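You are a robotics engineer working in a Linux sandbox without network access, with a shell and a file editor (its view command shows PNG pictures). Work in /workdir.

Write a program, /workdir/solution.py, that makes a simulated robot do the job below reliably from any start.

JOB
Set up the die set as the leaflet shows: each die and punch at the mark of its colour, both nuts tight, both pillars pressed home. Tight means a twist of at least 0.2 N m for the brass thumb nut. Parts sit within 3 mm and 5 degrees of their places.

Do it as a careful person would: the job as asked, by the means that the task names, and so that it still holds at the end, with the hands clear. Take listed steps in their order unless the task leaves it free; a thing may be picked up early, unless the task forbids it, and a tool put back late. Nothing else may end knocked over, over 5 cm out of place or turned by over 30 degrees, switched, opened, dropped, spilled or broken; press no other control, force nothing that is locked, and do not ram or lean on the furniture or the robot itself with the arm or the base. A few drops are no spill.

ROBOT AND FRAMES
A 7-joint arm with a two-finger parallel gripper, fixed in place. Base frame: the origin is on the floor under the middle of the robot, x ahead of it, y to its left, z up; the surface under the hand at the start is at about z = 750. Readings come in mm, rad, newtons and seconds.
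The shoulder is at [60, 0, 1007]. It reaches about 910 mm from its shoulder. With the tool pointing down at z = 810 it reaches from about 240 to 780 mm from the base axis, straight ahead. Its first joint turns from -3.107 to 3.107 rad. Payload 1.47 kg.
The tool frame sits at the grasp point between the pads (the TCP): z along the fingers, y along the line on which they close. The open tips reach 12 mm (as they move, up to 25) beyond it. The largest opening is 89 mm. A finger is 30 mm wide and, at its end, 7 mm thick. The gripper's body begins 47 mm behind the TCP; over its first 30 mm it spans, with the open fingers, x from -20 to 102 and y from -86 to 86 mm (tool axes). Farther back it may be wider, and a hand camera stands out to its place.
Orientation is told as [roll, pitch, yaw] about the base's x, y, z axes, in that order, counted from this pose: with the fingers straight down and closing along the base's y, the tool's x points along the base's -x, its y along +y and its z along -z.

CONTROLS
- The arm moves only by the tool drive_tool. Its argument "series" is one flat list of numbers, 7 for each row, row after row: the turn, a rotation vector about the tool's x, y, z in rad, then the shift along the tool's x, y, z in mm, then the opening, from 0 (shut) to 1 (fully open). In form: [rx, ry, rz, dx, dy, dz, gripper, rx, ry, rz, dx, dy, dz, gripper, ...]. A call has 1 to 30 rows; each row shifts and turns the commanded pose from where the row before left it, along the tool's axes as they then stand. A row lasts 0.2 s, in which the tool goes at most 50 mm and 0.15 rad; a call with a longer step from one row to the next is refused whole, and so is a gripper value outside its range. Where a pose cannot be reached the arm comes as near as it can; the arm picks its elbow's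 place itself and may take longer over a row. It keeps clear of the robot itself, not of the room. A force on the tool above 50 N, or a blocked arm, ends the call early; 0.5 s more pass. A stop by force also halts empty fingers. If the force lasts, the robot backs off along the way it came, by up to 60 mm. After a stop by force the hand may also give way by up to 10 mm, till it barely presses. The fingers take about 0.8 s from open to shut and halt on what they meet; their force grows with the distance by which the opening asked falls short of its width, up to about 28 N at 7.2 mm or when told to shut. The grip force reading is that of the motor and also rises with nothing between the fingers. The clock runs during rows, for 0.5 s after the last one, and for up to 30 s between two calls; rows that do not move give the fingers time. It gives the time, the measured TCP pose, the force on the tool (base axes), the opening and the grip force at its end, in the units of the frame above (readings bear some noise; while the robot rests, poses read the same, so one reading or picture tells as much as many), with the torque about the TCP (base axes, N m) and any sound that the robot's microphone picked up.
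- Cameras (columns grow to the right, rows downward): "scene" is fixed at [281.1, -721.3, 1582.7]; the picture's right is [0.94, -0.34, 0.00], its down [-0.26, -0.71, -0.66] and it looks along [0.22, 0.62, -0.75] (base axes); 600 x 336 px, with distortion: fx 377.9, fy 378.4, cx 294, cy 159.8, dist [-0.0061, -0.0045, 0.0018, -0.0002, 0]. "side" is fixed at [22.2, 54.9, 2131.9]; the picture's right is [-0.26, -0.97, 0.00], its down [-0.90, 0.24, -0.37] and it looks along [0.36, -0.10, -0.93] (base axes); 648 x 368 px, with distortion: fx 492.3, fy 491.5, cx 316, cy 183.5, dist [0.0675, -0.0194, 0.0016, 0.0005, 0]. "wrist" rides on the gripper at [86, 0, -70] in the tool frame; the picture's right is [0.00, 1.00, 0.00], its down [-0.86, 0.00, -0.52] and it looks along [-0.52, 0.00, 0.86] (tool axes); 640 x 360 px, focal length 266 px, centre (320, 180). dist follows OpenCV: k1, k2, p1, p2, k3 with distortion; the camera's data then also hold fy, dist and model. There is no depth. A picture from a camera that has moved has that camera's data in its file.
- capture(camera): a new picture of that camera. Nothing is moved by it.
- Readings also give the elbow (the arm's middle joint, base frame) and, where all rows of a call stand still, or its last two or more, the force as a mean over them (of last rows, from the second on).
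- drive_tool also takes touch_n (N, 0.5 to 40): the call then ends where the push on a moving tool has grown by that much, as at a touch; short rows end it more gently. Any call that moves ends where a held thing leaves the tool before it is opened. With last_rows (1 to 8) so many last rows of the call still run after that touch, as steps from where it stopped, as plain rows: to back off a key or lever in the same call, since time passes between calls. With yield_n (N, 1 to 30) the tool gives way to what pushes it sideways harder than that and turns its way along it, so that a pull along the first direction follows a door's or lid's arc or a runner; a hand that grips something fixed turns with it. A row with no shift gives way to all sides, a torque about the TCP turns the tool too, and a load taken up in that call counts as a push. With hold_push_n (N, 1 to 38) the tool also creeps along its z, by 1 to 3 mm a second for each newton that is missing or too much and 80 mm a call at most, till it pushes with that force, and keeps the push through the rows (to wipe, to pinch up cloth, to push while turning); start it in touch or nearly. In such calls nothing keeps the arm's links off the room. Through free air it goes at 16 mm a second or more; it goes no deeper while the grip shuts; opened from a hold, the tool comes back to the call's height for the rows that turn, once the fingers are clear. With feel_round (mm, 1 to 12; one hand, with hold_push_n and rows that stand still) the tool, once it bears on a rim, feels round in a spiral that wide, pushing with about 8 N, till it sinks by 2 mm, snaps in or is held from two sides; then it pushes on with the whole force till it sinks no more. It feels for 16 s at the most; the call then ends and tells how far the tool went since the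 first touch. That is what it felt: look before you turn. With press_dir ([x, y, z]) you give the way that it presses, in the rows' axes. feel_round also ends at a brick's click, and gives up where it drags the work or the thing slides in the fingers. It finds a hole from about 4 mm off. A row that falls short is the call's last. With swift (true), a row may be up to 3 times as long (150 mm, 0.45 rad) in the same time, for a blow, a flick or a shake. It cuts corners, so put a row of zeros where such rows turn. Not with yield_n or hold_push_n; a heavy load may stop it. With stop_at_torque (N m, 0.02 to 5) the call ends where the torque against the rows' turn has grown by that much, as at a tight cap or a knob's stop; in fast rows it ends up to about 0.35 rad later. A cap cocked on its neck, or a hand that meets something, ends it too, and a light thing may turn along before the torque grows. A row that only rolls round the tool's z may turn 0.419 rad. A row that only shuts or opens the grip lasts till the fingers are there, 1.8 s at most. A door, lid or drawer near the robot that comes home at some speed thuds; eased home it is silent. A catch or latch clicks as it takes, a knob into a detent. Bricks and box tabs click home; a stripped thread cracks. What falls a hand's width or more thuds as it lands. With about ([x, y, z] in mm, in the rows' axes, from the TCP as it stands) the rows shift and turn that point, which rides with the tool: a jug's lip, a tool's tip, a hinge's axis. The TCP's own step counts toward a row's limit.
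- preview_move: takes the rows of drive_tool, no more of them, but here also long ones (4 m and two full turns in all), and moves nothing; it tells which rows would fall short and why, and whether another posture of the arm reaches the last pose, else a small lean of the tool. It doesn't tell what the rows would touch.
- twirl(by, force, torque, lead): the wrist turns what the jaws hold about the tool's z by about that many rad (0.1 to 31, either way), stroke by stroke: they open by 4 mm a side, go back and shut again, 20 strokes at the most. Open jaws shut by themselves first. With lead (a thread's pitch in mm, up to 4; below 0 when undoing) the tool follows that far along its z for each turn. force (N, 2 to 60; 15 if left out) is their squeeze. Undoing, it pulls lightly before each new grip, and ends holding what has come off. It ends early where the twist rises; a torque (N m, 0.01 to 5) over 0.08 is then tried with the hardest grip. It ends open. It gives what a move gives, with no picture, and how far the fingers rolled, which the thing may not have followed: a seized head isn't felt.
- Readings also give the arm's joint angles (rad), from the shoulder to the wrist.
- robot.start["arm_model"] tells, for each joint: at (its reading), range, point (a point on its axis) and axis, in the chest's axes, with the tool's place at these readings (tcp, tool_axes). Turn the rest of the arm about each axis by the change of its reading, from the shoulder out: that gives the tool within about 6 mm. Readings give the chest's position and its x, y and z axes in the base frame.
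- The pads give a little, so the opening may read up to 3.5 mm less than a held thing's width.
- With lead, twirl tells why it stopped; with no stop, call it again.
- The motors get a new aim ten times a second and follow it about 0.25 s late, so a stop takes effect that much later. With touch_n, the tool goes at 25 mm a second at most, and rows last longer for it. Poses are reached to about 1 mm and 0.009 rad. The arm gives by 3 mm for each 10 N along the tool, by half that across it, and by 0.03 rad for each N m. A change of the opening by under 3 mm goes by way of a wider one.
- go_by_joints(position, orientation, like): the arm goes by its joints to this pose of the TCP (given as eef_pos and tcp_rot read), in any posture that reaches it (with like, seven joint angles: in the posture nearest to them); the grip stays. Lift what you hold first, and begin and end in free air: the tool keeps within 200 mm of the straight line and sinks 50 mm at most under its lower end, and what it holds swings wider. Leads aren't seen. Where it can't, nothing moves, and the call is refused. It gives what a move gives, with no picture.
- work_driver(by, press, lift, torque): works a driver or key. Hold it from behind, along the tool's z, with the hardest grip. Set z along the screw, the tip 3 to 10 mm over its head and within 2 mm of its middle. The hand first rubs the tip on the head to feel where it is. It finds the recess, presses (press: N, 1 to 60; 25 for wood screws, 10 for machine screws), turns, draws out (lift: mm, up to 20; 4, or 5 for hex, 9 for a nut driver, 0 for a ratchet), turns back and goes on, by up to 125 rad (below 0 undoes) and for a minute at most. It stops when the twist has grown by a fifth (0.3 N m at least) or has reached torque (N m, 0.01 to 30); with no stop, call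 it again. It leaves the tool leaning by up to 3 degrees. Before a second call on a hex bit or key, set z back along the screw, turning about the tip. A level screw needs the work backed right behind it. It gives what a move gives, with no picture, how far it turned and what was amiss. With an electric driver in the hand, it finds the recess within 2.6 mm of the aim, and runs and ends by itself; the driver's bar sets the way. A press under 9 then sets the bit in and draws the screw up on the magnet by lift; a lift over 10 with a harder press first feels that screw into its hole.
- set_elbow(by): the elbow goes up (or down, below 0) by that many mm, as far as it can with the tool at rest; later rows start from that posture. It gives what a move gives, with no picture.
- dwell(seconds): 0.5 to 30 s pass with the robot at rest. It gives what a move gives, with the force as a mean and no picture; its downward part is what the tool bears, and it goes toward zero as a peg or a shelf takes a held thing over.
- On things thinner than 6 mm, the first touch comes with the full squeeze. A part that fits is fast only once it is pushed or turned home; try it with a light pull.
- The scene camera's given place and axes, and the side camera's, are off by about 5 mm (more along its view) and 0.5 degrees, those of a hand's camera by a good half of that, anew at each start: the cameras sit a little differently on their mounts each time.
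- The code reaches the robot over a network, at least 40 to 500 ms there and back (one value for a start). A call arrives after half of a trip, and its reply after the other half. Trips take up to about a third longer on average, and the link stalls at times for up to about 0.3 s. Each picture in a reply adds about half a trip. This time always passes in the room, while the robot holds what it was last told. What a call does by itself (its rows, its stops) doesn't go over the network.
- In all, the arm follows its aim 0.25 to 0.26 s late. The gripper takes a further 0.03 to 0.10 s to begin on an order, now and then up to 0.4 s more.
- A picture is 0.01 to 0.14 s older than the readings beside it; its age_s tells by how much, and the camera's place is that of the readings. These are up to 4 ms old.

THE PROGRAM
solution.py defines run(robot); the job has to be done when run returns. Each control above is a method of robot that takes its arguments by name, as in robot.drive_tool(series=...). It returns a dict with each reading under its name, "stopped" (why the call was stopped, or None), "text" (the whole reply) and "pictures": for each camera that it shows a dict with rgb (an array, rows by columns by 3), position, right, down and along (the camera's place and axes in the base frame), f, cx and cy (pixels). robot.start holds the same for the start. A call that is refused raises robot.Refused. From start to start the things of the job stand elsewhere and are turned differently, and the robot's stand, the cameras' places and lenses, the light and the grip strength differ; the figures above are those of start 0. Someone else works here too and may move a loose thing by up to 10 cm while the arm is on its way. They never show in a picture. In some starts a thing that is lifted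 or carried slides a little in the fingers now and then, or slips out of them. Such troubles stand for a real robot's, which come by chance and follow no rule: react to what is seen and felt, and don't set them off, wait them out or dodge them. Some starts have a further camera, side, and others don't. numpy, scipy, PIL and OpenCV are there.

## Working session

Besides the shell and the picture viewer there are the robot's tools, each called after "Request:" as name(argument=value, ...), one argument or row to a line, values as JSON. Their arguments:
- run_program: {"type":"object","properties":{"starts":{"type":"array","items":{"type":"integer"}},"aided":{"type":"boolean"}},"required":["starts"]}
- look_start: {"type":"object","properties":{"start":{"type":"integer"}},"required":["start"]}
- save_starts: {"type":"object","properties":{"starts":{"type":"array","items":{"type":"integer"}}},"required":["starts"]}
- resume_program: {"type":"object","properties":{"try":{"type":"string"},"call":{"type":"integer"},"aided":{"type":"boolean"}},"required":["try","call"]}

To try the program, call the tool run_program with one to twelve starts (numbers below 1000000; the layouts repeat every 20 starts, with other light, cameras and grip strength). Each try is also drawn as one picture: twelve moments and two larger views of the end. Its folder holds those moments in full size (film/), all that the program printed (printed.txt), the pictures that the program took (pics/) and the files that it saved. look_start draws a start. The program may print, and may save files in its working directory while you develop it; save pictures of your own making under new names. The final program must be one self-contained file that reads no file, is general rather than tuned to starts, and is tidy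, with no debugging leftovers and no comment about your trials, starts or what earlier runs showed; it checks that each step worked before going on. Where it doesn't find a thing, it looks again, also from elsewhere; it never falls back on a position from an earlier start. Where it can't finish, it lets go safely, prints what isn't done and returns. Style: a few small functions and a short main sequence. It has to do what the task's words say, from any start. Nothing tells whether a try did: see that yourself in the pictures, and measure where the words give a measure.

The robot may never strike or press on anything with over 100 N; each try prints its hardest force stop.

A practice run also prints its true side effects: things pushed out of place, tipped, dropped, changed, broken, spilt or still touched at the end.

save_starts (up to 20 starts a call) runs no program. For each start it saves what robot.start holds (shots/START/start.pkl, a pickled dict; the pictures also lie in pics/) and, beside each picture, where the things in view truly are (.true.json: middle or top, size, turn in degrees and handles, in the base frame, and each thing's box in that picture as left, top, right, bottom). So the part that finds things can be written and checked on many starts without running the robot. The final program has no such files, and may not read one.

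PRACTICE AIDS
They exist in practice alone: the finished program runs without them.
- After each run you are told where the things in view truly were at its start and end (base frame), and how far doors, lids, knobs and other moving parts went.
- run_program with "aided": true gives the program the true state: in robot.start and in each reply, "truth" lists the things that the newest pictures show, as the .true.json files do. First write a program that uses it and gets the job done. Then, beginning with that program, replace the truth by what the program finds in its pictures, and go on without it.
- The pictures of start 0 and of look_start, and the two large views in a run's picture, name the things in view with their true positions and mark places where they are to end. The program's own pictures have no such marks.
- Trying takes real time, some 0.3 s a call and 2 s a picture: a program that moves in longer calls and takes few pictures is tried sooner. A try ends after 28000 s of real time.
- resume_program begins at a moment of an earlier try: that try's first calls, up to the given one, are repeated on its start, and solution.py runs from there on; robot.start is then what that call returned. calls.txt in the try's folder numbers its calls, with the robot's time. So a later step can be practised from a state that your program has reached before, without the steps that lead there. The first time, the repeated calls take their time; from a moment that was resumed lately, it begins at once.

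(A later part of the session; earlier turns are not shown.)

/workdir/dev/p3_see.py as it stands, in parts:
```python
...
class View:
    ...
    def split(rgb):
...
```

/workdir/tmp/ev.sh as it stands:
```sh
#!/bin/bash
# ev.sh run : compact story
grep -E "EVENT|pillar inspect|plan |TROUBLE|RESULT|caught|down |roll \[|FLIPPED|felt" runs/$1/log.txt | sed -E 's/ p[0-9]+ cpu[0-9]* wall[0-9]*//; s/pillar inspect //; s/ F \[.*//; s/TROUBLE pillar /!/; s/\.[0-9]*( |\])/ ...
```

Request:
run_program(
  starts=[63,72,83,84,85,86,87,88,89,90],
  aided=true,
)

```text
start 63: the program ran to its end; ended at 1417 s after 852 calls; force stops 0; side effects: none; picture: runs/025_start63/film.png
truly, at the start (base frame, mm): red die middle [563.0, 199.0, 777.0], turned 52.0 degrees; stripper sleeve middle [581.0, -107.0, 774.0], turned 89.0 degrees; red punch middle [697.0, 160.0, 788.0], turned -90.0 degrees; yellow die middle [472.0, 62.0, 777.0], turned 67.0 degrees; stripper sleeve middle [579.0, 24.0, 774.0], turned 71.0 degrees; yellow punch middle [628.0, 333.0, 764.0], turned 171.0 degrees; green die middle [562.0, 326.0, 765.0], turned 178.0 degrees; stripper sleeve middle [766.0, 324.0, 760.0], turned 150.0 degrees; green punch middle [723.0, 112.0, 788.0], turned -121.0 degrees; blue die middle [534.0, 134.0, 777.0], turned -113.0 degrees; stripper sleeve middle [535.0, 83.0, 774.0], turned -86.0 degrees; blue punch middle [652.0, 189.0, 788.0], turned 89.0 degrees; guide plate middle [524.0, -377.0, 778.0], turned -90.0 degrees; spacer ring middle [751.0, -355.0, 771.0], turned 65.0 degrees; spacer ring middle [476.0, -45.0, 771.0], turned 5.0 degrees; striker plate middle [524.0, -95.0, 791.0], turned -90.0 degrees
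truly, at the end (base frame, mm): red die middle [563.0, 199.0, 777.0], turned 51.0 degrees; stripper sleeve middle [581.0, -107.0, 774.0], turned 89.0 degrees; red punch middle [697.0, 160.0, 788.0], turned -90.0 degrees; yellow die middle [472.0, 62.0, 777.0], turned 67.0 degrees; stripper sleeve middle [579.0, 24.0, 774.0], turned 71.0 degrees; yellow punch middle [628.0, 333.0, 764.0], turned 171.0 degrees; green die middle [562.0, 326.0, 765.0], turned 178.0 degrees; stripper sleeve middle [766.0, 324.0, 760.0], turned 150.0 degrees; green punch middle [723.0, 112.0, 788.0], turned -121.0 degrees; blue die middle [534.0, 134.0, 777.0], turned -113.0 degrees; stripper sleeve middle [535.0, 83.0, 774.0], turned -86.0 degrees; blue punch middle [652.0, 189.0, 788.0], turned 89.0 degrees; guide plate middle [524.0, -377.0, 778.0], turned -90.0 degrees; spacer ring middle [751.0, -355.0, 771.0], turned 65.0 degrees; spacer ring middle [476.0, -45.0, 771.0], turned 5.0 degrees; striker plate middle [524.0, -95.0, 791.0], turned -90.0 degrees
RESULT 0 True 0
RESULT 1 True 0
RESULT 2 True 0
pillar: it is not to be found
pillar: it is not to be found
pillar: it is not to be found
RESULT 3 False 3

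start 72: the program ran to its end; ended at 742 s after 354 calls; force stops 0; side effects: none; picture: runs/025_start72/film.png
truly, at the start (base frame, mm): red die middle [527.0, 315.0, 777.0], turned -90.0 degrees; stripper sleeve middle [784.0, 333.0, 760.0], turned -94.0 degrees; red punch middle [660.0, 270.0, 771.0], turned 4.0 degrees; yellow die middle [446.0, 240.0, 765.0], turned -65.0 degrees; stripper sleeve middle [585.0, -38.0, 774.0], turned -1.0 degrees; yellow punch middle [584.0, 371.0, 788.0], turned -105.0 degrees; green die middle [439.0, 335.0, 762.0], turned 89.0 degrees; stripper sleeve middle [663.0, 434.0, 760.0], turned 10.0 degrees; green punch middle [697.0, 205.0, 788.0], turned -90.0 degrees; blue die middle [545.0, 275.0, 777.0], turned 95.0 degrees; stripper sleeve middle [487.0, 207.0, 774.0], turned -5.0 degrees; blue punch middle [697.0, 315.0, 788.0], turned -90.0 degrees; guide plate middle [524.0, -277.0, 778.0], turned -90.0 degrees; spacer ring middle [576.0, -129.0, 771.0], turned -74.0 degrees; spacer ring middle [427.0, -293.0, 759.0], turned -22.0 degrees; striker plate middle [524.0, 5.0, 791.0], turned -90.0 degrees
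truly, at the end (base frame, mm): red die middle [527.0, 315.0, 777.0], turned -90.0 degrees; stripper sleeve middle [784.0, 333.0, 760.0], turned -94.0 degrees; red punch middle [660.0, 270.0, 771.0], turned 4.0 degrees; yellow die middle [446.0, 240.0, 765.0], turned -65.0 degrees; stripper sleeve middle [585.0, -38.0, 774.0], turned -1.0 degrees; yellow punch middle [584.0, 371.0, 788.0], turned -105.0 degrees; green die middle [439.0, 335.0, 762.0], turned 89.0 degrees; stripper sleeve middle [663.0, 434.0, 760.0], turned 10.0 degrees; green punch middle [697.0, 205.0, 788.0], turned -90.0 degrees; blue die middle [545.0, 275.0, 777.0], turned 95.0 degrees; stripper sleeve middle [487.0, 207.0, 774.0], turned -5.0 degrees; blue punch middle [697.0, 315.0, 788.0], turned -90.0 degrees; guide plate middle [524.0, -277.0, 778.0], turned -90.0 degrees; spacer ring middle [576.0, -129.0, 771.0], turned -74.0 degrees; spacer ring middle [427.0, -293.0, 759.0], turned -22.0 degrees; striker plate middle [524.0, 5.0, 791.0], turned -90.0 degrees
RESULT 0 True 0
RESULT 1 True 0
RESULT 2 True 0
RESULT 3 True 0

start 83: the program ran to its end; ended at 728 s after 349 calls; force stops 0; side effects: none; picture: runs/025_start83/film.png
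truly, at the start (base frame, mm): red die middle [563.0, 199.0, 777.0], turned 51.0 degrees; stripper sleeve middle [581.0, -107.0, 774.0], turned 89.0 degrees; red punch middle [697.0, 160.0, 788.0], turned -90.0 degrees; yellow die middle [472.0, 62.0, 777.0], turned 67.0 degrees; stripper sleeve middle [579.0, 24.0, 774.0], turned 71.0 degrees; yellow punch middle [628.0, 333.0, 764.0], turned 171.0 degrees; green die middle [562.0, 326.0, 765.0], turned 178.0 degrees; stripper sleeve middle [766.0, 324.0, 760.0], turned 150.0 degrees; green punch middle [723.0, 112.0, 788.0], turned -121.0 degrees; blue die middle [534.0, 134.0, 777.0], turned -113.0 degrees; stripper sleeve middle [535.0, 83.0, 774.0], turned -86.0 degrees; blue punch middle [652.0, 189.0, 788.0], turned 89.0 degrees; guide plate middle [524.0, -377.0, 778.0], turned -90.0 degrees; spacer ring middle [751.0, -355.0, 771.0], turned 65.0 degrees; spacer ring middle [476.0, -45.0, 771.0], turned 5.0 degrees; striker plate middle [524.0, -95.0, 791.0], turned -90.0 degrees
truly, at the end (base frame, mm): red die middle [563.0, 199.0, 777.0], turned 51.0 degrees; stripper sleeve middle [581.0, -107.0, 774.0], turned 89.0 degrees; red punch middle [697.0, 160.0, 788.0], turned -90.0 degrees; yellow die middle [472.0, 62.0, 777.0], turned 67.0 degrees; stripper sleeve middle [579.0, 24.0, 774.0], turned 71.0 degrees; yellow punch middle [628.0, 333.0, 764.0], turned 171.0 degrees; green die middle [562.0, 326.0, 765.0], turned 178.0 degrees; stripper sleeve middle [766.0, 324.0, 760.0], turned 150.0 degrees; green punch middle [723.0, 112.0, 788.0], turned -121.0 degrees; blue die middle [534.0, 134.0, 777.0], turned -113.0 degrees; stripper sleeve middle [535.0, 83.0, 774.0], turned -86.0 degrees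; blue punch middle [652.0, 189.0, 788.0], turned 89.0 degrees; guide plate middle [524.0, -377.0, 778.0], turned -90.0 degrees; spacer ring middle [751.0, -355.0, 771.0], turned 65.0 degrees; spacer ring middle [476.0, -45.0, 771.0], turned 5.0 degrees; striker plate middle [524.0, -95.0, 791.0], turned -90.0 degrees
RESULT 0 True 0
RESULT 1 True 0
RESULT 2 True 0
RESULT 3 True 0

start 84: the program ran to its end; ended at 1291 s after 708 calls; force stops 0; side effects: none; picture: runs/025_start84/film.png
truly, at the start (base frame, mm): red die middle [582.0, 230.0, 777.0], turned -50.0 degrees; stripper sleeve middle [450.0, 126.0, 762.0], turned -65.0 degrees; red punch middle [784.0, 184.0, 776.0], turned -108.0 degrees; yellow die middle [576.0, 6.0, 777.0], turned 32.0 degrees; stripper sleeve middle [581.0, 145.0, 774.0], turned 56.0 degrees; yellow punch middle [756.0, 265.0, 788.0], turned -17.0 degrees; green die middle [489.0, 274.0, 777.0], turned 0.0 degrees; stripper sleeve middle [457.0, 328.0, 762.0], turned 22.0 degrees; green punch middle [689.0, 76.0, 788.0], turned -154.0 degrees; blue die middle [507.0, 155.0, 777.0], turned 129.0 degrees; stripper sleeve middle [616.0, 82.0, 774.0], turned -148.0 degrees; blue punch middle [735.0, 221.0, 788.0], turned 20.0 degrees; guide plate middle [524.0, -377.0, 778.0], turned -90.0 degrees; spacer ring middle [525.0, -69.0, 771.0], turned -166.0 degrees; spacer ring middle [736.0, -215.0, 771.0], turned -104.0 degrees; striker plate middle [429.0, -97.0, 777.0], turned 81.0 degrees
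truly, at the end (base frame, mm): red die middle [582.0, 230.0, 777.0], turned -50.0 degrees; stripper sleeve middle [450.0, 126.0, 762.0], turned -65.0 degrees; red punch middle [784.0, 184.0, 776.0], turned -108.0 degrees; yellow die middle [576.0, 6.0, 777.0], turned 32.0 degrees; stripper sleeve middle [581.0, 145.0, 774.0], turned 56.0 degrees; yellow punch middle [756.0, 265.0, 788.0], turned -17.0 degrees; green die middle [489.0, 274.0, 777.0], turned 0.0 degrees; stripper sleeve middle [457.0, 328.0, 762.0], turned 22.0 degrees; green punch middle [689.0, 76.0, 788.0], turned -154.0 degrees; blue die middle [507.0, 155.0, 777.0], turned 129.0 degrees; stripper sleeve middle [616.0, 82.0, 774.0], turned -148.0 degrees; blue punch middle [735.0, 221.0, 788.0], turned 20.0 degrees; guide plate middle [524.0, -377.0, 778.0], turned -90.0 degrees; spacer ring middle [525.0, -69.0, 771.0], turned -166.0 degrees; spacer ring middle [736.0, -215.0, 771.0], turned -104.0 degrees; striker plate middle [429.0, -97.0, 777.0], turned 81.0 degrees
RESULT 0 True 0
RESULT 1 True 0
RESULT 2 True 0
pillar: it is not to be found
pillar: it is not to be found
pillar: it would not go in
RESULT 3 False 3

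start 85: the program ran to its end; ended at 865 s after 441 calls; force stops 0; side effects: none; picture: runs/025_start85/film.png
truly, at the start (base frame, mm): red die middle [567.0, 248.0, 777.0], turned -16.0 degrees; stripper sleeve middle [738.0, 252.0, 774.0], turned -138.0 degrees; red punch middle [645.0, 166.0, 771.0], turned 62.0 degrees; yellow die middle [499.0, 127.0, 777.0], turned 105.0 degrees; stripper sleeve middle [581.0, 41.0, 774.0], turned 98.0 degrees; yellow punch middle [587.0, 299.0, 788.0], turned 102.0 degrees; green die middle [544.0, 388.0, 765.0], turned 166.0 degrees; stripper sleeve middle [769.0, 299.0, 762.0], turned 5.0 degrees; green punch middle [730.0, 134.0, 788.0], turned 17.0 degrees; blue die middle [431.0, 225.0, 762.0], turned 90.0 degrees; stripper sleeve middle [725.0, 367.0, 762.0], turned -100.0 degrees; blue punch middle [658.0, 278.0, 788.0], turned 45.0 degrees; guide plate middle [524.0, -327.0, 778.0], turned -90.0 degrees; spacer ring middle [731.0, -242.0, 771.0], turned -177.0 degrees; spacer ring middle [445.0, -341.0, 759.0], turned 84.0 degrees; striker plate middle [524.0, -45.0, 791.0], turned -90.0 degrees
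truly, at the end (base frame, mm): red die middle [567.0, 248.0, 777.0], turned -16.0 degrees; stripper sleeve middle [738.0, 252.0, 774.0], turned -138.0 degrees; red punch middle [645.0, 166.0, 771.0], turned 62.0 degrees; yellow die middle [499.0, 127.0, 777.0], turned 105.0 degrees; stripper sleeve middle [581.0, 41.0, 774.0], turned 98.0 degrees; yellow punch middle [587.0, 299.0, 788.0], turned 102.0 degrees; green die middle [544.0, 388.0, 765.0], turned 166.0 degrees; stripper sleeve middle [769.0, 299.0, 762.0], turned 5.0 degrees; green punch middle [730.0, 134.0, 788.0], turned 17.0 degrees; blue die middle [431.0, 225.0, 762.0], turned 90.0 degrees; stripper sleeve middle [725.0, 367.0, 762.0], turned -100.0 degrees; blue punch middle [658.0, 278.0, 788.0], turned 45.0 degrees; guide plate middle [524.0, -327.0, 778.0], turned -90.0 degrees; spacer ring middle [731.0, -242.0, 771.0], turned -177.0 degrees; spacer ring middle [445.0, -341.0, 759.0], turned 84.0 degrees; striker plate middle [524.0, -45.0, 791.0], turned -90.0 degrees
RESULT 0 True 0
RESULT 1 True 0
RESULT 2 True 0
pillar: stopped in row 1: the held thing left the tool; the commanded pose is now the measured one
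RESULT 3 True 1

start 86: the program ran to its end; ended at 720 s after 341 calls; force stops 0; side effects: none; picture: runs/025_start86/film.png
truly, at the start (base frame, mm): red die middle [531.0, 244.0, 777.0], turned -91.0 degrees; stripper sleeve middle [591.0, 200.0, 774.0], turned 48.0 degrees; red punch middle [667.0, 166.0, 771.0], turned 3.0 degrees; yellow die middle [437.0, 74.0, 762.0], turned -88.0 degrees; stripper sleeve middle [692.0, 374.0, 762.0], turned 61.0 degrees; yellow punch middle [623.0, 380.0, 764.0], turned -114.0 degrees; green die middle [602.0, 303.0, 777.0], turned -85.0 degrees; stripper sleeve middle [507.0, 162.0, 774.0], turned 73.0 degrees; green punch middle [726.0, 148.0, 788.0], turned -142.0 degrees; blue die middle [441.0, 186.0, 763.0], turned -89.0 degrees; stripper sleeve middle [643.0, 307.0, 774.0], turned -180.0 degrees; blue punch middle [657.0, 246.0, 788.0], turned 11.0 degrees; guide plate middle [524.0, -327.0, 778.0], turned -90.0 degrees; spacer ring middle [449.0, -86.0, 759.0], turned 74.0 degrees; spacer ring middle [475.0, -133.0, 771.0], turned 172.0 degrees; striker plate middle [524.0, -45.0, 791.0], turned -90.0 degrees
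truly, at the end (base frame, mm): red die middle [531.0, 244.0, 777.0], turned -91.0 degrees; stripper sleeve middle [591.0, 200.0, 774.0], turned 48.0 degrees; red punch middle [668.0, 166.0, 771.0], turned 2.0 degrees; yellow die middle [437.0, 74.0, 762.0], turned -88.0 degrees; stripper sleeve middle [692.0, 374.0, 762.0], turned 61.0 degrees; yellow punch middle [623.0, 380.0, 764.0], turned -115.0 degrees; green die middle [602.0, 303.0, 777.0], turned -85.0 degrees; stripper sleeve middle [507.0, 162.0, 774.0], turned 73.0 degrees; green punch middle [726.0, 148.0, 788.0], turned -142.0 degrees; blue die middle [441.0, 186.0, 763.0], turned -89.0 degrees; stripper sleeve middle [643.0, 307.0, 774.0], turned -180.0 degrees; blue punch middle [657.0, 246.0, 788.0], turned 11.0 degrees; guide plate middle [524.0, -327.0, 778.0], turned -90.0 degrees; spacer ring middle [449.0, -86.0, 759.0], turned 74.0 degrees; spacer ring middle [475.0, -133.0, 771.0], turned 172.0 degrees; striker plate middle [524.0, -45.0, 791.0], turned -90.0 degrees
RESULT 0 True 0
RESULT 1 True 0
RESULT 2 True 0
RESULT 3 True 0

start 87: the program ran to its end; ended at 754 s after 400 calls; force stops 0; side effects: none; picture: runs/025_start87/film.png
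truly, at the start (base frame, mm): red die middle [527.0, 315.0, 777.0], turned -90.0 degrees; stripper sleeve middle [429.0, 211.0, 762.0], turned -80.0 degrees; red punch middle [697.0, 260.0, 788.0], turned -90.0 degrees; yellow die middle [498.0, 218.0, 777.0], turned -110.0 degrees; stripper sleeve middle [683.0, 422.0, 760.0], turned -177.0 degrees; yellow punch middle [775.0, 408.0, 759.0], turned -57.0 degrees; green die middle [544.0, 432.0, 763.0], turned -180.0 degrees; stripper sleeve middle [447.0, 62.0, 762.0], turned -113.0 degrees; green punch middle [691.0, 181.0, 788.0], turned -11.0 degrees; blue die middle [433.0, 279.0, 762.0], turned 90.0 degrees; stripper sleeve middle [645.0, 385.0, 774.0], turned -7.0 degrees; blue punch middle [753.0, 323.0, 788.0], turned -150.0 degrees; guide plate middle [524.0, -277.0, 778.0], turned -90.0 degrees; spacer ring middle [737.0, -231.0, 771.0], turned -88.0 degrees; spacer ring middle [575.0, -276.0, 771.0], turned 116.0 degrees; striker plate middle [431.0, -42.0, 781.0], turned 20.0 degrees
truly, at the end (base frame, mm): red die middle [527.0, 315.0, 777.0], turned -90.0 degrees; stripper sleeve middle [429.0, 211.0, 762.0], turned -80.0 degrees; red punch middle [697.0, 260.0, 788.0], turned -90.0 degrees; yellow die middle [498.0, 218.0, 777.0], turned -110.0 degrees; stripper sleeve middle [683.0, 422.0, 760.0], turned -177.0 degrees; yellow punch middle [775.0, 408.0, 759.0], turned -57.0 degrees; green die middle [544.0, 432.0, 763.0], turned -180.0 degrees; stripper sleeve middle [447.0, 62.0, 762.0], turned -113.0 degrees; green punch middle [691.0, 181.0, 788.0], turned -11.0 degrees; blue die middle [433.0, 279.0, 762.0], turned 90.0 degrees; stripper sleeve middle [645.0, 385.0, 774.0], turned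 -7.0 degrees; blue punch middle [753.0, 323.0, 788.0], turned -150.0 degrees; guide plate middle [524.0, -277.0, 778.0], turned -90.0 degrees; spacer ring middle [737.0, -231.0, 771.0], turned -88.0 degrees; spacer ring middle [575.0, -276.0, 771.0], turned 116.0 degrees; striker plate middle [430.0, -42.0, 781.0], turned 20.0 degrees
RESULT 0 True 0
RESULT 1 True 0
RESULT 2 True 0
RESULT 3 True 0

start 88: the program ran to its end; ended at 677 s after 354 calls; force stops 0; side effects: none; picture: runs/025_start88/film.png
truly, at the start (base frame, mm): red die middle [631.0, 268.0, 777.0], turned -41.0 degrees; stripper sleeve middle [549.0, -163.0, 774.0], turned 31.0 degrees; red punch middle [651.0, 163.0, 771.0], turned -143.0 degrees; yellow die middle [554.0, 139.0, 777.0], turned 20.0 degrees; stripper sleeve middle [439.0, 138.0, 762.0], turned -132.0 degrees; yellow punch middle [697.0, 363.0, 776.0], turned 139.0 degrees; green die middle [568.0, 349.0, 777.0], turned -179.0 degrees; stripper sleeve middle [644.0, 325.0, 774.0], turned -170.0 degrees; green punch middle [740.0, 138.0, 788.0], turned 69.0 degrees; blue die middle [527.0, 210.0, 777.0], turned -90.0 degrees; stripper sleeve middle [750.0, 302.0, 774.0], turned -147.0 degrees; blue punch middle [788.0, 227.0, 776.0], turned -93.0 degrees; guide plate middle [524.0, -327.0, 778.0], turned -90.0 degrees; spacer ring middle [435.0, -8.0, 759.0], turned 74.0 degrees; spacer ring middle [661.0, -272.0, 771.0], turned 111.0 degrees; striker plate middle [457.0, -86.0, 782.0], turned 10.0 degrees
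truly, at the end (base frame, mm): red die middle [631.0, 268.0, 777.0], turned -42.0 degrees; stripper sleeve middle [549.0, -163.0, 774.0], turned 30.0 degrees; red punch middle [651.0, 163.0, 771.0], turned -143.0 degrees; yellow die middle [554.0, 139.0, 777.0], turned 20.0 degrees; stripper sleeve middle [439.0, 138.0, 762.0], turned -132.0 degrees; yellow punch middle [697.0, 363.0, 776.0], turned 139.0 degrees; green die middle [568.0, 349.0, 777.0], turned -179.0 degrees; stripper sleeve middle [644.0, 325.0, 774.0], turned -170.0 degrees; green punch middle [740.0, 138.0, 788.0], turned 69.0 degrees; blue die middle [527.0, 210.0, 777.0], turned -90.0 degrees; stripper sleeve middle [750.0, 302.0, 774.0], turned -147.0 degrees; blue punch middle [788.0, 227.0, 776.0], turned -93.0 degrees; guide plate middle [524.0, -327.0, 778.0], turned -90.0 degrees; spacer ring middle [435.0, -8.0, 759.0], turned 74.0 degrees; spacer ring middle [661.0, -272.0, 771.0], turned 111.0 degrees; striker plate middle [457.0, -86.0, 782.0], turned 10.0 degrees
RESULT 0 True 0
RESULT 1 True 0
RESULT 2 True 0
RESULT 3 True 0

start 89: the program ran to its end; ended at 655 s after 323 calls; force stops 0; side effects: none; picture: runs/025_start89/film.png
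truly, at the start (base frame, mm): red die middle [527.0, 215.0, 777.0], turned -90.0 degrees; stripper sleeve middle [781.0, 238.0, 760.0], turned 91.0 degrees; red punch middle [646.0, 177.0, 771.0], turned -84.0 degrees; yellow die middle [469.0, 119.0, 777.0], turned -162.0 degrees; stripper sleeve middle [479.0, 169.0, 774.0], turned -113.0 degrees; yellow punch middle [749.0, 337.0, 776.0], turned 178.0 degrees; green die middle [479.0, 241.0, 777.0], turned 127.0 degrees; stripper sleeve middle [581.0, 10.0, 774.0], turned -85.0 degrees; green punch middle [724.0, 96.0, 788.0], turned 103.0 degrees; blue die middle [527.0, 160.0, 777.0], turned -90.0 degrees; stripper sleeve middle [645.0, 287.0, 774.0], turned 142.0 degrees; blue punch middle [662.0, 224.0, 788.0], turned -152.0 degrees; guide plate middle [524.0, -377.0, 778.0], turned -90.0 degrees; spacer ring middle [655.0, -278.0, 771.0], turned -167.0 degrees; spacer ring middle [474.0, -151.0, 771.0], turned 107.0 degrees; striker plate middle [524.0, -95.0, 791.0], turned -90.0 degrees
truly, at the end (base frame, mm): red die middle [527.0, 215.0, 777.0], turned -90.0 degrees; stripper sleeve middle [781.0, 238.0, 760.0], turned 91.0 degrees; red punch middle [646.0, 177.0, 771.0], turned -84.0 degrees; yellow die middle [469.0, 119.0, 777.0], turned -161.0 degrees; stripper sleeve middle [479.0, 169.0, 774.0], turned -113.0 degrees; yellow punch middle [749.0, 337.0, 776.0], turned 178.0 degrees; green die middle [479.0, 241.0, 777.0], turned 127.0 degrees; stripper sleeve middle [581.0, 10.0, 774.0], turned -85.0 degrees; green punch middle [724.0, 96.0, 788.0], turned 103.0 degrees; blue die middle [527.0, 160.0, 777.0], turned -90.0 degrees; stripper sleeve middle [645.0, 287.0, 774.0], turned 142.0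 degrees; blue punch middle [662.0, 224.0, 788.0], turned -152.0 degrees; guide plate middle [524.0, -377.0, 778.0], turned -90.0 degrees; spacer ring middle [655.0, -278.0, 771.0], turned -167.0 degrees; spacer ring middle [474.0, -151.0, 771.0], turned 107.0 degrees; striker plate middle [524.0, -95.0, 791.0], turned -90.0 degrees
RESULT 0 True 0
RESULT 1 True 0
RESULT 2 True 0
RESULT 3 True 0

start 90: the program ran to its end; ended at 1241 s after 747 calls; force stops 0; side effects: none; picture: runs/025_start90/film.png
truly, at the start (base frame, mm): red die middle [527.0, 265.0, 777.0], turned -90.0 degrees; stripper sleeve middle [782.0, 245.0, 762.0], turned -46.0 degrees; red punch middle [734.0, 242.0, 771.0], turned -170.0 degrees; yellow die middle [474.0, 184.0, 777.0], turned -36.0 degrees; stripper sleeve middle [438.0, 364.0, 762.0], turned -66.0 degrees; yellow punch middle [655.0, 327.0, 788.0], turned -49.0 degrees; green die middle [435.0, 310.0, 765.0], turned 52.0 degrees; stripper sleeve middle [539.0, 344.0, 774.0], turned -79.0 degrees; green punch middle [652.0, 143.0, 788.0], turned 174.0 degrees; blue die middle [446.0, 260.0, 763.0], turned -92.0 degrees; stripper sleeve middle [607.0, 381.0, 760.0], turned -4.0 degrees; blue punch middle [647.0, 278.0, 788.0], turned -1.0 degrees; guide plate middle [524.0, -327.0, 778.0], turned -90.0 degrees; spacer ring middle [746.0, -288.0, 771.0], turned -12.0 degrees; spacer ring middle [432.0, -335.0, 759.0], turned 88.0 degrees; striker plate middle [425.0, 3.0, 780.0], turned -42.0 degrees
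truly, at the end (base frame, mm): red die middle [527.0, 265.0, 777.0], turned -90.0 degrees; stripper sleeve middle [782.0, 245.0, 762.0], turned -46.0 degrees; red punch middle [734.0, 242.0, 771.0], turned -170.0 degrees; yellow die middle [474.0, 184.0, 777.0], turned -36.0 degrees; stripper sleeve middle [438.0, 364.0, 762.0], turned -66.0 degrees; yellow punch middle [655.0, 327.0, 788.0], turned -49.0 degrees; green die middle [435.0, 310.0, 765.0], turned 52.0 degrees; stripper sleeve middle [539.0, 344.0, 774.0], turned -79.0 degrees; green punch middle [650.0, 173.0, 771.0], turned -177.0 degrees; blue die middle [446.0, 260.0, 763.0], turned -92.0 degrees; stripper sleeve middle [607.0, 381.0, 760.0], turned -4.0 degrees; blue punch middle [647.0, 278.0, 788.0], turned -1.0 degrees; guide plate middle [524.0, -327.0, 778.0], turned -90.0 degrees; spacer ring middle [746.0, -288.0, 771.0], turned -12.0 degrees; spacer ring middle [432.0, -335.0, 759.0], turned 88.0 degrees; striker plate middle [424.0, 3.0, 780.0], turned -42.0 degrees
RESULT 0 True 0
RESULT 1 True 0
RESULT 2 True 0
pillar: it is not to be found
pillar: it is not to be found
RESULT 3 True 2
```

```bash
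cd /workdir; for s in 63 84 85 90; do echo "== $s"; tmp/ev.sh 025_start$s; done; grep -h caught runs/025_start*/log.txt | tr -d '[]' | awk '{printf "%.1f ", $3-$2}'
```

```text
== 63
[247s] [35 -245 12] tilt 0;plan 0 15 lean 15 15 to [0 122 20] 1.0;
 * slide 16.26522694977595;plan 0 15 lean 15 15 to [0 122 20] 1.0;down 274 [0 0 24];felt 295 [1 -0 16];felt 314 [1 -0 13];caught [-3 3 1];[338s] [0 122 20] tilt 2;RESULT 0 True 0;[352s] [35 -315 12] tilt 0;plan 0 20 lean 20 20 to [-0 -122 20] 1.0;
 * drop [14 -204 110];[407s] [15 -204 12] tilt 0;plan 0 5 lean 5 5 to [0 -122 20] 1.0;down 430 [-0 0 8];caught [-2 3 0];[454s] [0 -122 20] tilt 1;RESULT 1 True 0;[471s] [0 122 20] tilt 2;plan 0 0 lean 2 0 to [0 122 20] 1.0;
 * drop [0 122 62];[530s] [0 122 20] tilt 3;plan 0 0 lean 3 0 to [0 122 20] 1.0;down 561 [-0 0 -2];caught [-2 3 1];[588s] [0 122 20] tilt 1;RESULT 2 True 0;[627s] [0 -122 20] tilt 1;plan 0 0 lean 1 0 to [0 -122 20] 1.0;
 * drop [0 -122 88];!lost;FLIPPED [1.333, -0.209, -1.895, 2.335, 0.513, 0.641, -0];!lost;!lost;RESULT 3 False 3;
== 84
[159s] [35 -245 12] tilt 0;plan 0 15 lean 15 15 to [0 122 20] 1.0;
 * drop [19 -83 110];[212s] [20 -83 36] tilt 0;plan 0 0 lean 0 0 to [0 122 20] 1.0;down 242 [0 0 7];caught [-3 2 0];[266s] [0 122 20] tilt 0;RESULT 0 True 0;[287s] [35 -315 12] tilt 0;plan 0 20 lean 20 20 to [-0 -122 20] 1.0;
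 * drop [3 -143 110];[344s] [4 -152 22] tilt 92;plan 8 65 lean 29 65 to [0 -122 20] 1.0;down 384 [-0 -0 9];caught [-3 4 -1];[412s] [0 -122 20] tilt 1;RESULT 1 True 0;[430s] [0 122 20] tilt 1;plan 0 0 lean 1 0 to [0 122 20] 1.0;
 * drop [31 -206 110];[490s] [20 -208 23] tilt 92;plan 5 65 lean 27 65 to [-0 122 20] 1.0;down 531 [0 -0 8];caught [-2 3 -1];[558s] [0 122 20] tilt 1;RESULT 2 True 0;[596s] [0 -122 20] tilt 1;plan 0 0 lean 1 0 to [0 -122 20] 1.0;
 * drop [0 -122 83];!lost;!lost;[1185s] [0 122 20] tilt 2;plan 2 0 lean 2 0 to [-0 -122 20] 1.0;down 1212 [0 0 35];felt 1225 [-0 -7 19];felt 1236 [1 -12 13];caught [-0 0 -0];down 1261 [0 0 13];felt 1284 [6 -1 -47];!it would not go in;RESULT 3 False 3;
== 85
[169s] [35 -245 12] tilt 0;plan 0 10 lean 10 10 to [0 122 20] 1.0;
 * drop [26 -154 110];[226s] [28 -163 18] tilt 78;plan 4 55 lean 25 55 to [0 122 20] 1.0;down 257 [-0 0 8];caught [-5 5 -0];[284s] [0 122 20] tilt 2;RESULT 0 True 0;[303s] [35 -315 12] tilt 0;plan 0 15 lean 15 15 to [0 -122 20] 1.0;
 * drop [14 -201 110];[358s] [14 -201 12] tilt 0;plan 0 0 lean 0 0 to [0 -122 20] 1.0;down 383 [-0 0 8];caught [-3 3 1];[407s] [0 -122 20] tilt 1;RESULT 1 True 0;[427s] [0 122 20] tilt 2;plan 0 0 lean 2 0 to [0 122 20] 1.0;
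 * drop [29 -186 110];[500s] [31 -187 12] tilt 0;plan 0 5 lean 5 5 to [0 122 20] 1.0;down 529 [-0 0 8];caught [-3 2 0];[554s] [0 122 20] tilt 0;RESULT 2 True 0;[587s] [0 -122 20] tilt 1;plan 0 0 lean 1 0 to [0 -122 20] 1.0;
 * drop [0 -123 110];[651s] [0 -118 47] tilt 93;plan 9 90 lean 3 2 to [-120 282 22] -0.0;down 691 [-0 -1 0];[713s] [-119 280 22] tilt 92;plan 4 60 lean 32 60 to [0 -122 20] 1.0;!dropped;[772s] [-122 276 22] tilt 92;plan 4 60 lean 32 60 to [0 -122 20] 1.0;down 808 [0 -0 14];caught [-2 3 -0];[844s] [0 -122 20] tilt 0;RESULT 3 True 1;
== 90
[183s] [35 -245 12] tilt 0;plan 0 10 lean 10 10 to [0 122 20] 1.0;
 * drop [0 120 110];[236s] [0 122 20] tilt 6;plan 0 0 lean 6 0 to [0 122 20] 1.0;down 269 [0 -0 -3];caught [-3 2 -0];[292s] [0 122 20] tilt 0;RESULT 0 True 0;[312s] [35 -315 12] tilt 0;plan 0 15 lean 15 15 to [0 -122 20] 1.0;
 * drop [31 -294 110];[365s] [31 -294 28] tilt 0;plan 0 15 lean 15 15 to [0 -122 20] 1.0;down 389 [0 -0 7];caught [-3 3 0];[412s] [0 -122 20] tilt 0;RESULT 1 True 0;[429s] [0 122 20] tilt 0;plan 0 0 lean 0 0 to [0 122 20] 1.0;
 * drop [0 122 80];[478s] [6 170 22] tilt 95;plan 12 95 lean 0 3 to [-120 292 22] -0.0;down 510 [0 0 -2];[528s] [-121 291 23] tilt 92;plan 4 60 lean 32 60 to [-0 122 20] 1.0;down 556 [-0 1 7];caught [-2 3 -0];[582s] [0 122 20] tilt 0;RESULT 2 True 0;[618s] [0 -122 20] tilt 0;plan 0 0 lean 0 0 to [0 -122 20] 1.0;
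 * drop [0 -122 71];!lost;!lost;[1160s] [0 122 20] tilt 1;plan 2 0 lean 1 0 to [-0 -122 20] 1.0;down 1194 [0 0 8];caught [-3 3 0];[1216s] [0 -122 20] tilt 1;RESULT 3 True 2;
6.4 6.2 5.8 6.5 6.3 5.2 6.3 7.2 11.0 6.4 6.3 5.8 8.2 6.4 0.6 10.2 6.3 6.1 6.3 5.6 6.3 6.2 6.4 6.4 6.3 6.3 5.8 6.5 5.9 13.8 6.7 6.3 6.0 6.5 5.9 6.9 6.1 6.9 
```

```bash
cd /workdir; for s in 63 84 90; do echo == $s; grep -n "EVENT drop" runs/025_start$s/log.txt | tail -1; awk '/EVENT drop/{n++} {a[NR]=$0; if(/EVENT drop/) k=NR} END{for(i=k-6;i<=k+34&&i<=NR;i++) print a[i]}' runs/025_start$s/log.txt | cut -c1-150; done; cat tmp/pv.py
```

```text
== 63
73:EVENT drop [   0.  -122.    88.2]
RESULT 2 True 0
  bar pillar 0.67
[627s p79 cpu144 wall935] pillar inspect [   0. -122.   20.] tilt 1
  plan 0.2 w 14 pitch 0.0 lean 1.0 0.0 to [   0. -122.   20.] 1.0
   at take 644.9 [-0.1  0.5 -0.5] F [ 0.   0.6 -0.2] gap 20.7  
  in hand gap 14.0 tilt 0
EVENT drop [   0.  -122.    88.2]
  bar pillar 0.47
  bar pillar 0.41
  bar pillar 0.47
  bar pillar 0.32
  bar pillar 0.45
  bar pillar 0.48
TROUBLE pillar it is not to be found
   trouble 875.0 [-99.9 214.4 171.2] F [-0.2  0.1  0.2] gap 9.8  
  bar pillar 0.4
FLIPPED [1.333, -0.209, -1.895, 2.335, 0.513, 0.641, -0.579]
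  bar pillar 0.33
  bar pillar 0.39
  bar pillar 0.42
  bar pillar 0.44
  bar pillar 0.51
TROUBLE pillar it is not to be found
   trouble 1103.0 [-101.   213.6  172.1] F [-0.   0.1 -0.1] gap 9.8  
  bar pillar 0.44
  bar pillar 0.5
  bar pillar 0.48
  bar pillar 0.47
  bar pillar 0.35
  bar pillar 0.44
  bar pillar 0.56
  bar pillar 0.5
TROUBLE pillar it is not to be found
   trouble 1410.5 [-201.2  277.   117.5] F [ 0.  -0.2 -0.1] gap 9.8  
RESULT 3 False 3
== 84
70:EVENT drop [   0.  -122.    83.6]
RESULT 2 True 0
  bar pillar 0.66
[596s p69 cpu164 wall903] pillar inspect [   0. -122.   20.] tilt 1
  plan 0.2 w 14 pitch 0.0 lean 1.0 0.0 to [   0. -122.   20.] 1.0
   at take 615.4 [-0.3  0.4 -0.8] F [-0.8 -0.7  0.2] gap 20.8  
  in hand gap 14.3 tilt 0
EVENT drop [   0.  -122.    83.6]
  bar pillar 0.52
  bar pillar 0.47
  bar pillar 0.51
  bar pillar 0.36
  bar pillar 0.46
  bar pillar 0.49
TROUBLE pillar it is not to be found
   trouble 849.0 [ -53.8 -151.7  179. ] F [-0.1 -0.1  0. ] gap 10.0  
  bar pillar 0.49
  bar pillar 0.52
  bar pillar 0.41
  bar pillar 0.34
  bar pillar 0.45
  bar pillar 0.51
TROUBLE pillar it is not to be found
   trouble 1067.2 [ -53.9 -152.9  181. ] F [-0.2 -0.   0. ] gap 10.0  
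  bar pillar 0.44
  bar pillar 0.62
  bar pillar 0.71
[1185s p180 cpu282 wall1462] pillar inspect [  0. 122.  20.] tilt 2
  plan 2.8 w 14 pitch 0.0 lean 2.0 0.0 to [  -0. -122.   20.] 1.0
   at take 1195.8 [ 0.4 -0.4  0.3] F [ 0.1 -0.1  0.3] gap 21.0  
  in hand gap 14.0 tilt 0
   down 1212.5 [ 0.5  0.2 35.7] F [ 0.4 -0.3 -0.8] gap 14.0 stopped in row 10: the force on the tool changed by as much as was ask 
   pushed 1216.1 [ 0.6  0.3 35.7] F [ 0.4 -0.5 -0.7] gap 14.0  
   felt 1225.5 [-0.4 -7.  19.3] F [-0.5 -0.4  0.4] gap 14.0  
   felt 1236.8 [  1.1 -12.6  13.2] F [ 0.3 -0.6  1. ] gap 14.0  
   caught [-0.5  0.1 -0.2]
  in hand gap 14.0 tilt 2
   down 1261.3 [ 0.6  0.4 13.1] F [-0.3 -0.5 -0.9] gap 14.0 stopped in row 20: the force on the tool changed by as much as was ask 
   pushed 1264.9 [ 0.8  0.5 12.7] F [-0.8  0.   1. ] gap 14.0  
   felt 1284.7 [  6.3  -1.6 -47.5] F [-0.4 -0.2  0.6] gap 13.6  
TROUBLE pillar it would not go in
   trouble 1285.6 [  9.5 119.6  64.6] F [-0.4  1.   0.1] gap 13.6  
== 90
78:EVENT drop [   0.  -122.    71.2]
RESULT 2 True 0
  bar pillar 0.64
[618s p79 cpu161 wall946] pillar inspect [   0. -122.   20.] tilt 0
  plan 0.2 w 14 pitch 0.0 lean 0.0 0.0 to [   0. -122.   20.] 1.0
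   at take 634.6 [ 0.3  0.  -0.2] F [-0.4  0.1 -0.8] gap 20.9  
  in hand gap 13.8 tilt 0
EVENT drop [   0.  -122.    71.2]
  bar pillar 0.38
  bar pillar 0.29
  bar pillar 0.42
  bar pillar 0.37
  bar pillar 0.43
  bar pillar 0.31
TROUBLE pillar it is not to be found
   trouble 859.9 [  57.8 -138.9  159.5] F [0.  0.1 0.5] gap 10.1  
  bar pillar 0.43
  bar pillar 0.33
  bar pillar 0.41
  bar pillar 0.39
  bar pillar 0.38
TROUBLE pillar it is not to be found
   trouble 1048.9 [-276.9  443.9  212.5] F [-0.4 -0.8 -0.8] gap 10.1  
GONE green punch
  bar pillar 0.44
  lumps green [([-14.0, 237.0, 25.0], {'punch': 0.79})]
  bar pillar 0.64
  bar pillar 0.63
[1160s p187 cpu278 wall1474] pillar inspect [  0. 122.  20.] tilt 1
  plan 2.1 w 14 pitch 0.0 lean 1.0 0.0 to [  -0. -122.   20.] 1.0
   at take 1175.9 [-0.5  0.1 -0.6] F [-0.3  0.8 -1. ] gap 21.0  
  in hand gap 13.8 tilt 0
   down 1194.0 [0.1 0.2 8.3] F [ 0.8 -0.7 -4. ] gap 13.8 stopped in row 19: the force on the tool changed by as much as was ask 
   caught [-3.6  3.3  0.8]
  bar pillar 0.65
[1216s p191 cpu286 wall1540] pillar inspect [   0. -122.   20.] tilt 1
   pressed True 1238.8 [ 2.7 -1.3 -1.1] F [-0.4  0.4  0.3] gap 0.1  
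RESULT 3 True 2
# pv.py RUN t1 t2 ... : the n last captures up to each time (t:n)
import sys
from PIL import Image
r=sys.argv[1]; C=[l.split() for l in open(f'runs/{r}/calls.txt')]; import os; N=sorted(int(f.split('_')[0]) for f in os.listdir(f'runs/{r}/pics') if f.endswith('wrist.png'))[1:]; C=list(zip([float(c[1]) for c in C if c[3]=='capture'],N))
crop=(245,55,395,205)
ims=[]
for a in sys.argv[2:]:
    if a=='full': crop=(0,0,640,360); continue
    t,n=(a+':3').split(':')[:2]
    for _,k in [c for c in C if c[0]<=float(t)+1][-int(n):]:
        im=Image.open(f'runs/{r}/pics/{k:03d}_wrist.png').crop(crop); ims.append(im if crop[0]==0 else im.resize((450,450),Image.LANCZOS))
w,h=ims[0].size; c=3 if w<600 else 2
W=Image.new('RGB',(w*c,h*((len(ims)+c-1)//c)))
for k,im in enumerate(ims): W.paste(im,(k%c*w,k//c*h))
W.save('tmp/v.png')
```

View /workdir/runs/025_start63/film.png

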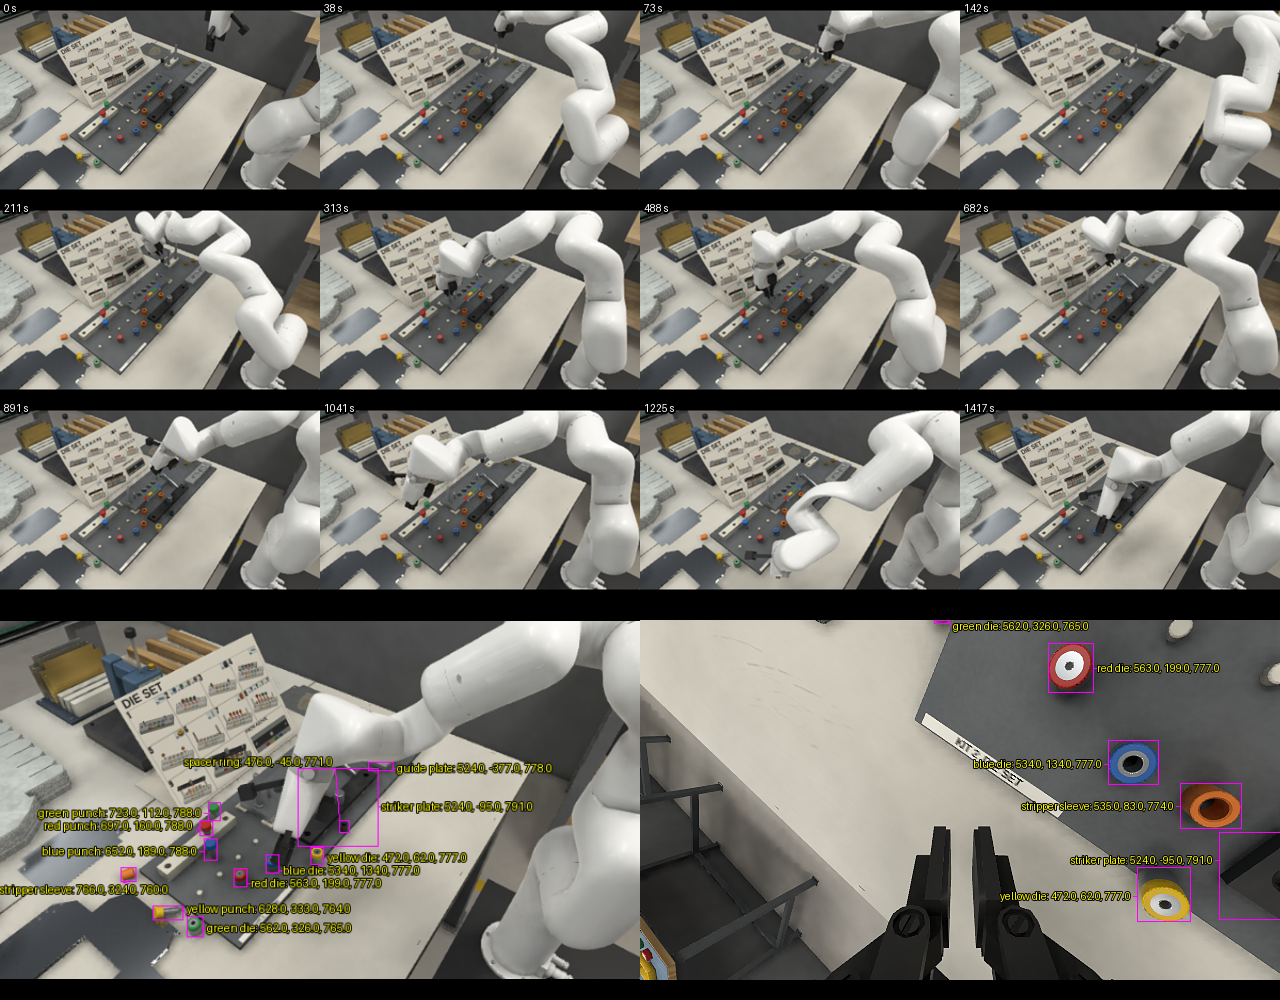

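```bash
cd /workdir; cat tmp/pd.py tmp/ortho.py; python3 - <<'E'
from PIL import Image
import os
ims=[]
for s,p in((63,80),(84,70),(90,80)):
    r=f'025_start{s}'; N=sorted(int(f.split('_')[0]) for f in os.listdir(f'runs/{r}/pics') if f.endswith('wrist.png'))[1:]
    for k in (p+1,p+4): ims.append(Image.open(f'runs/{r}/pics/{N[k]:03d}_wrist.png'))
W=Image.new('RGB',(1280,1080))
for k,im in enumerate(ims): W.paste(im,(k%2*640,k//2*360))
W.save('tmp/v.png')
E
```

```text
import sys,re; sys.path.insert(0,'dev')
from rv import *
S=SHAPES['pillar']
RUNS={}
def run_(s):
    if s not in RUNS: RUNS[s]=Run(f'024_start{s}')
    return RUNS[s]
def drops(s):
    "(place, index of first capture after the drop)"
    R=run_(s); L=open(f'runs/024_start{s}/log.txt').read().split('\n'); out=[]; p=0
    for l in L:
        m=re.match(r'\[\d+s p(\d+)',l)
        if m: p=int(m[1])
        if 'in hand' in l: p+=1
        if 'EVENT drop' in l: out.append((np.array(l.split('[')[1].strip(']').split(),float),p))
    return out
def parts(s): return [Part(*p) for p in pickle.load(open(f'runs/024_start{s}/parts.pkl','rb'))]
if __name__=='__main__':
    rows=[]
    for s,k in ((63,0),(72,2),(85,1),(87,2),(90,2),(86,1)):
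        at,i=drops(s)[k]; R=run_(s); ims=[]; V=[R.view(j) for j in range(i,i+6)]
        T=shift(*at[:2],GROUND.under(at)-(16 if s==90 else 0))
        for v in V:
            c=v.project(apply(T,55*Z))[0]; ims.append(cv2.resize(cv2.getRectSubPix(np.asarray(v.rgb),(140,140),tuple(map(float,c))),(210,210),interpolation=cv2.INTER_CUBIC))
        rows.append(np.hstack(ims))
        print(s,at,[(round(float(q),2),U[:3,3].round().tolist()) for W in (V[:3],V[3:]) for q,U in [best_fit(S,'dark',[T],W)]])
    Image.fromarray(np.vstack(rows)).save('tmp/v.png')
import sys,re; sys.path.insert(0,'dev')
from rv import *
def ortho(V,z=19,sc=0.75,xr=(200,-210),yr=(370,-480)):
    g=np.stack(np.meshgrid(np.arange(*xr,-1/sc),np.arange(*yr,-1/sc),[z],indexing='ij'),-1)[:,:,0]
    best=np.zeros(g.shape[:2]); im=np.zeros(g.shape,np.uint8)
    for v in V:
        p=v.project(g); w=sample(cv2.erode(v.clear,np.ones((9,9))),p)/norm((g-v.pose[:3,3])*(1,1,.3),axis=-1)
        c=cv2.remap(np.asarray(v.rgb),p,None,cv2.INTER_LINEAR); m=w>best; im[m]=c[m]; best[m]=w[m]
    return im
def lost_times(r):
    L=open(f'runs/{r}/log.txt').read().split('\n'); out=[]; new=False
    for i,l in enumerate(L):
        if 'EVENT' in l: new=True
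        if new and 'not to be found' in l: out.append(float(L[i+1].split()[1])); new=False
    return out
if __name__=='__main__':
    ims=[]
    for s in sys.argv[1:]:
        r='024_start'+s; R=Run(r)
        for t in lost_times(r):
            im=ortho(R.views(t,16)); cv2.putText(im,f'{s} t{t:.0f}',(5,18),0,.6,(255,0,255),2); ims.append(im)
    ims+=[ims[0]*0]*(len(ims)%2)
    Image.fromarray(np.vstack([np.hstack(ims[i:i+2]) for i in range(0,len(ims),2)])).save('tmp/v.png')
```

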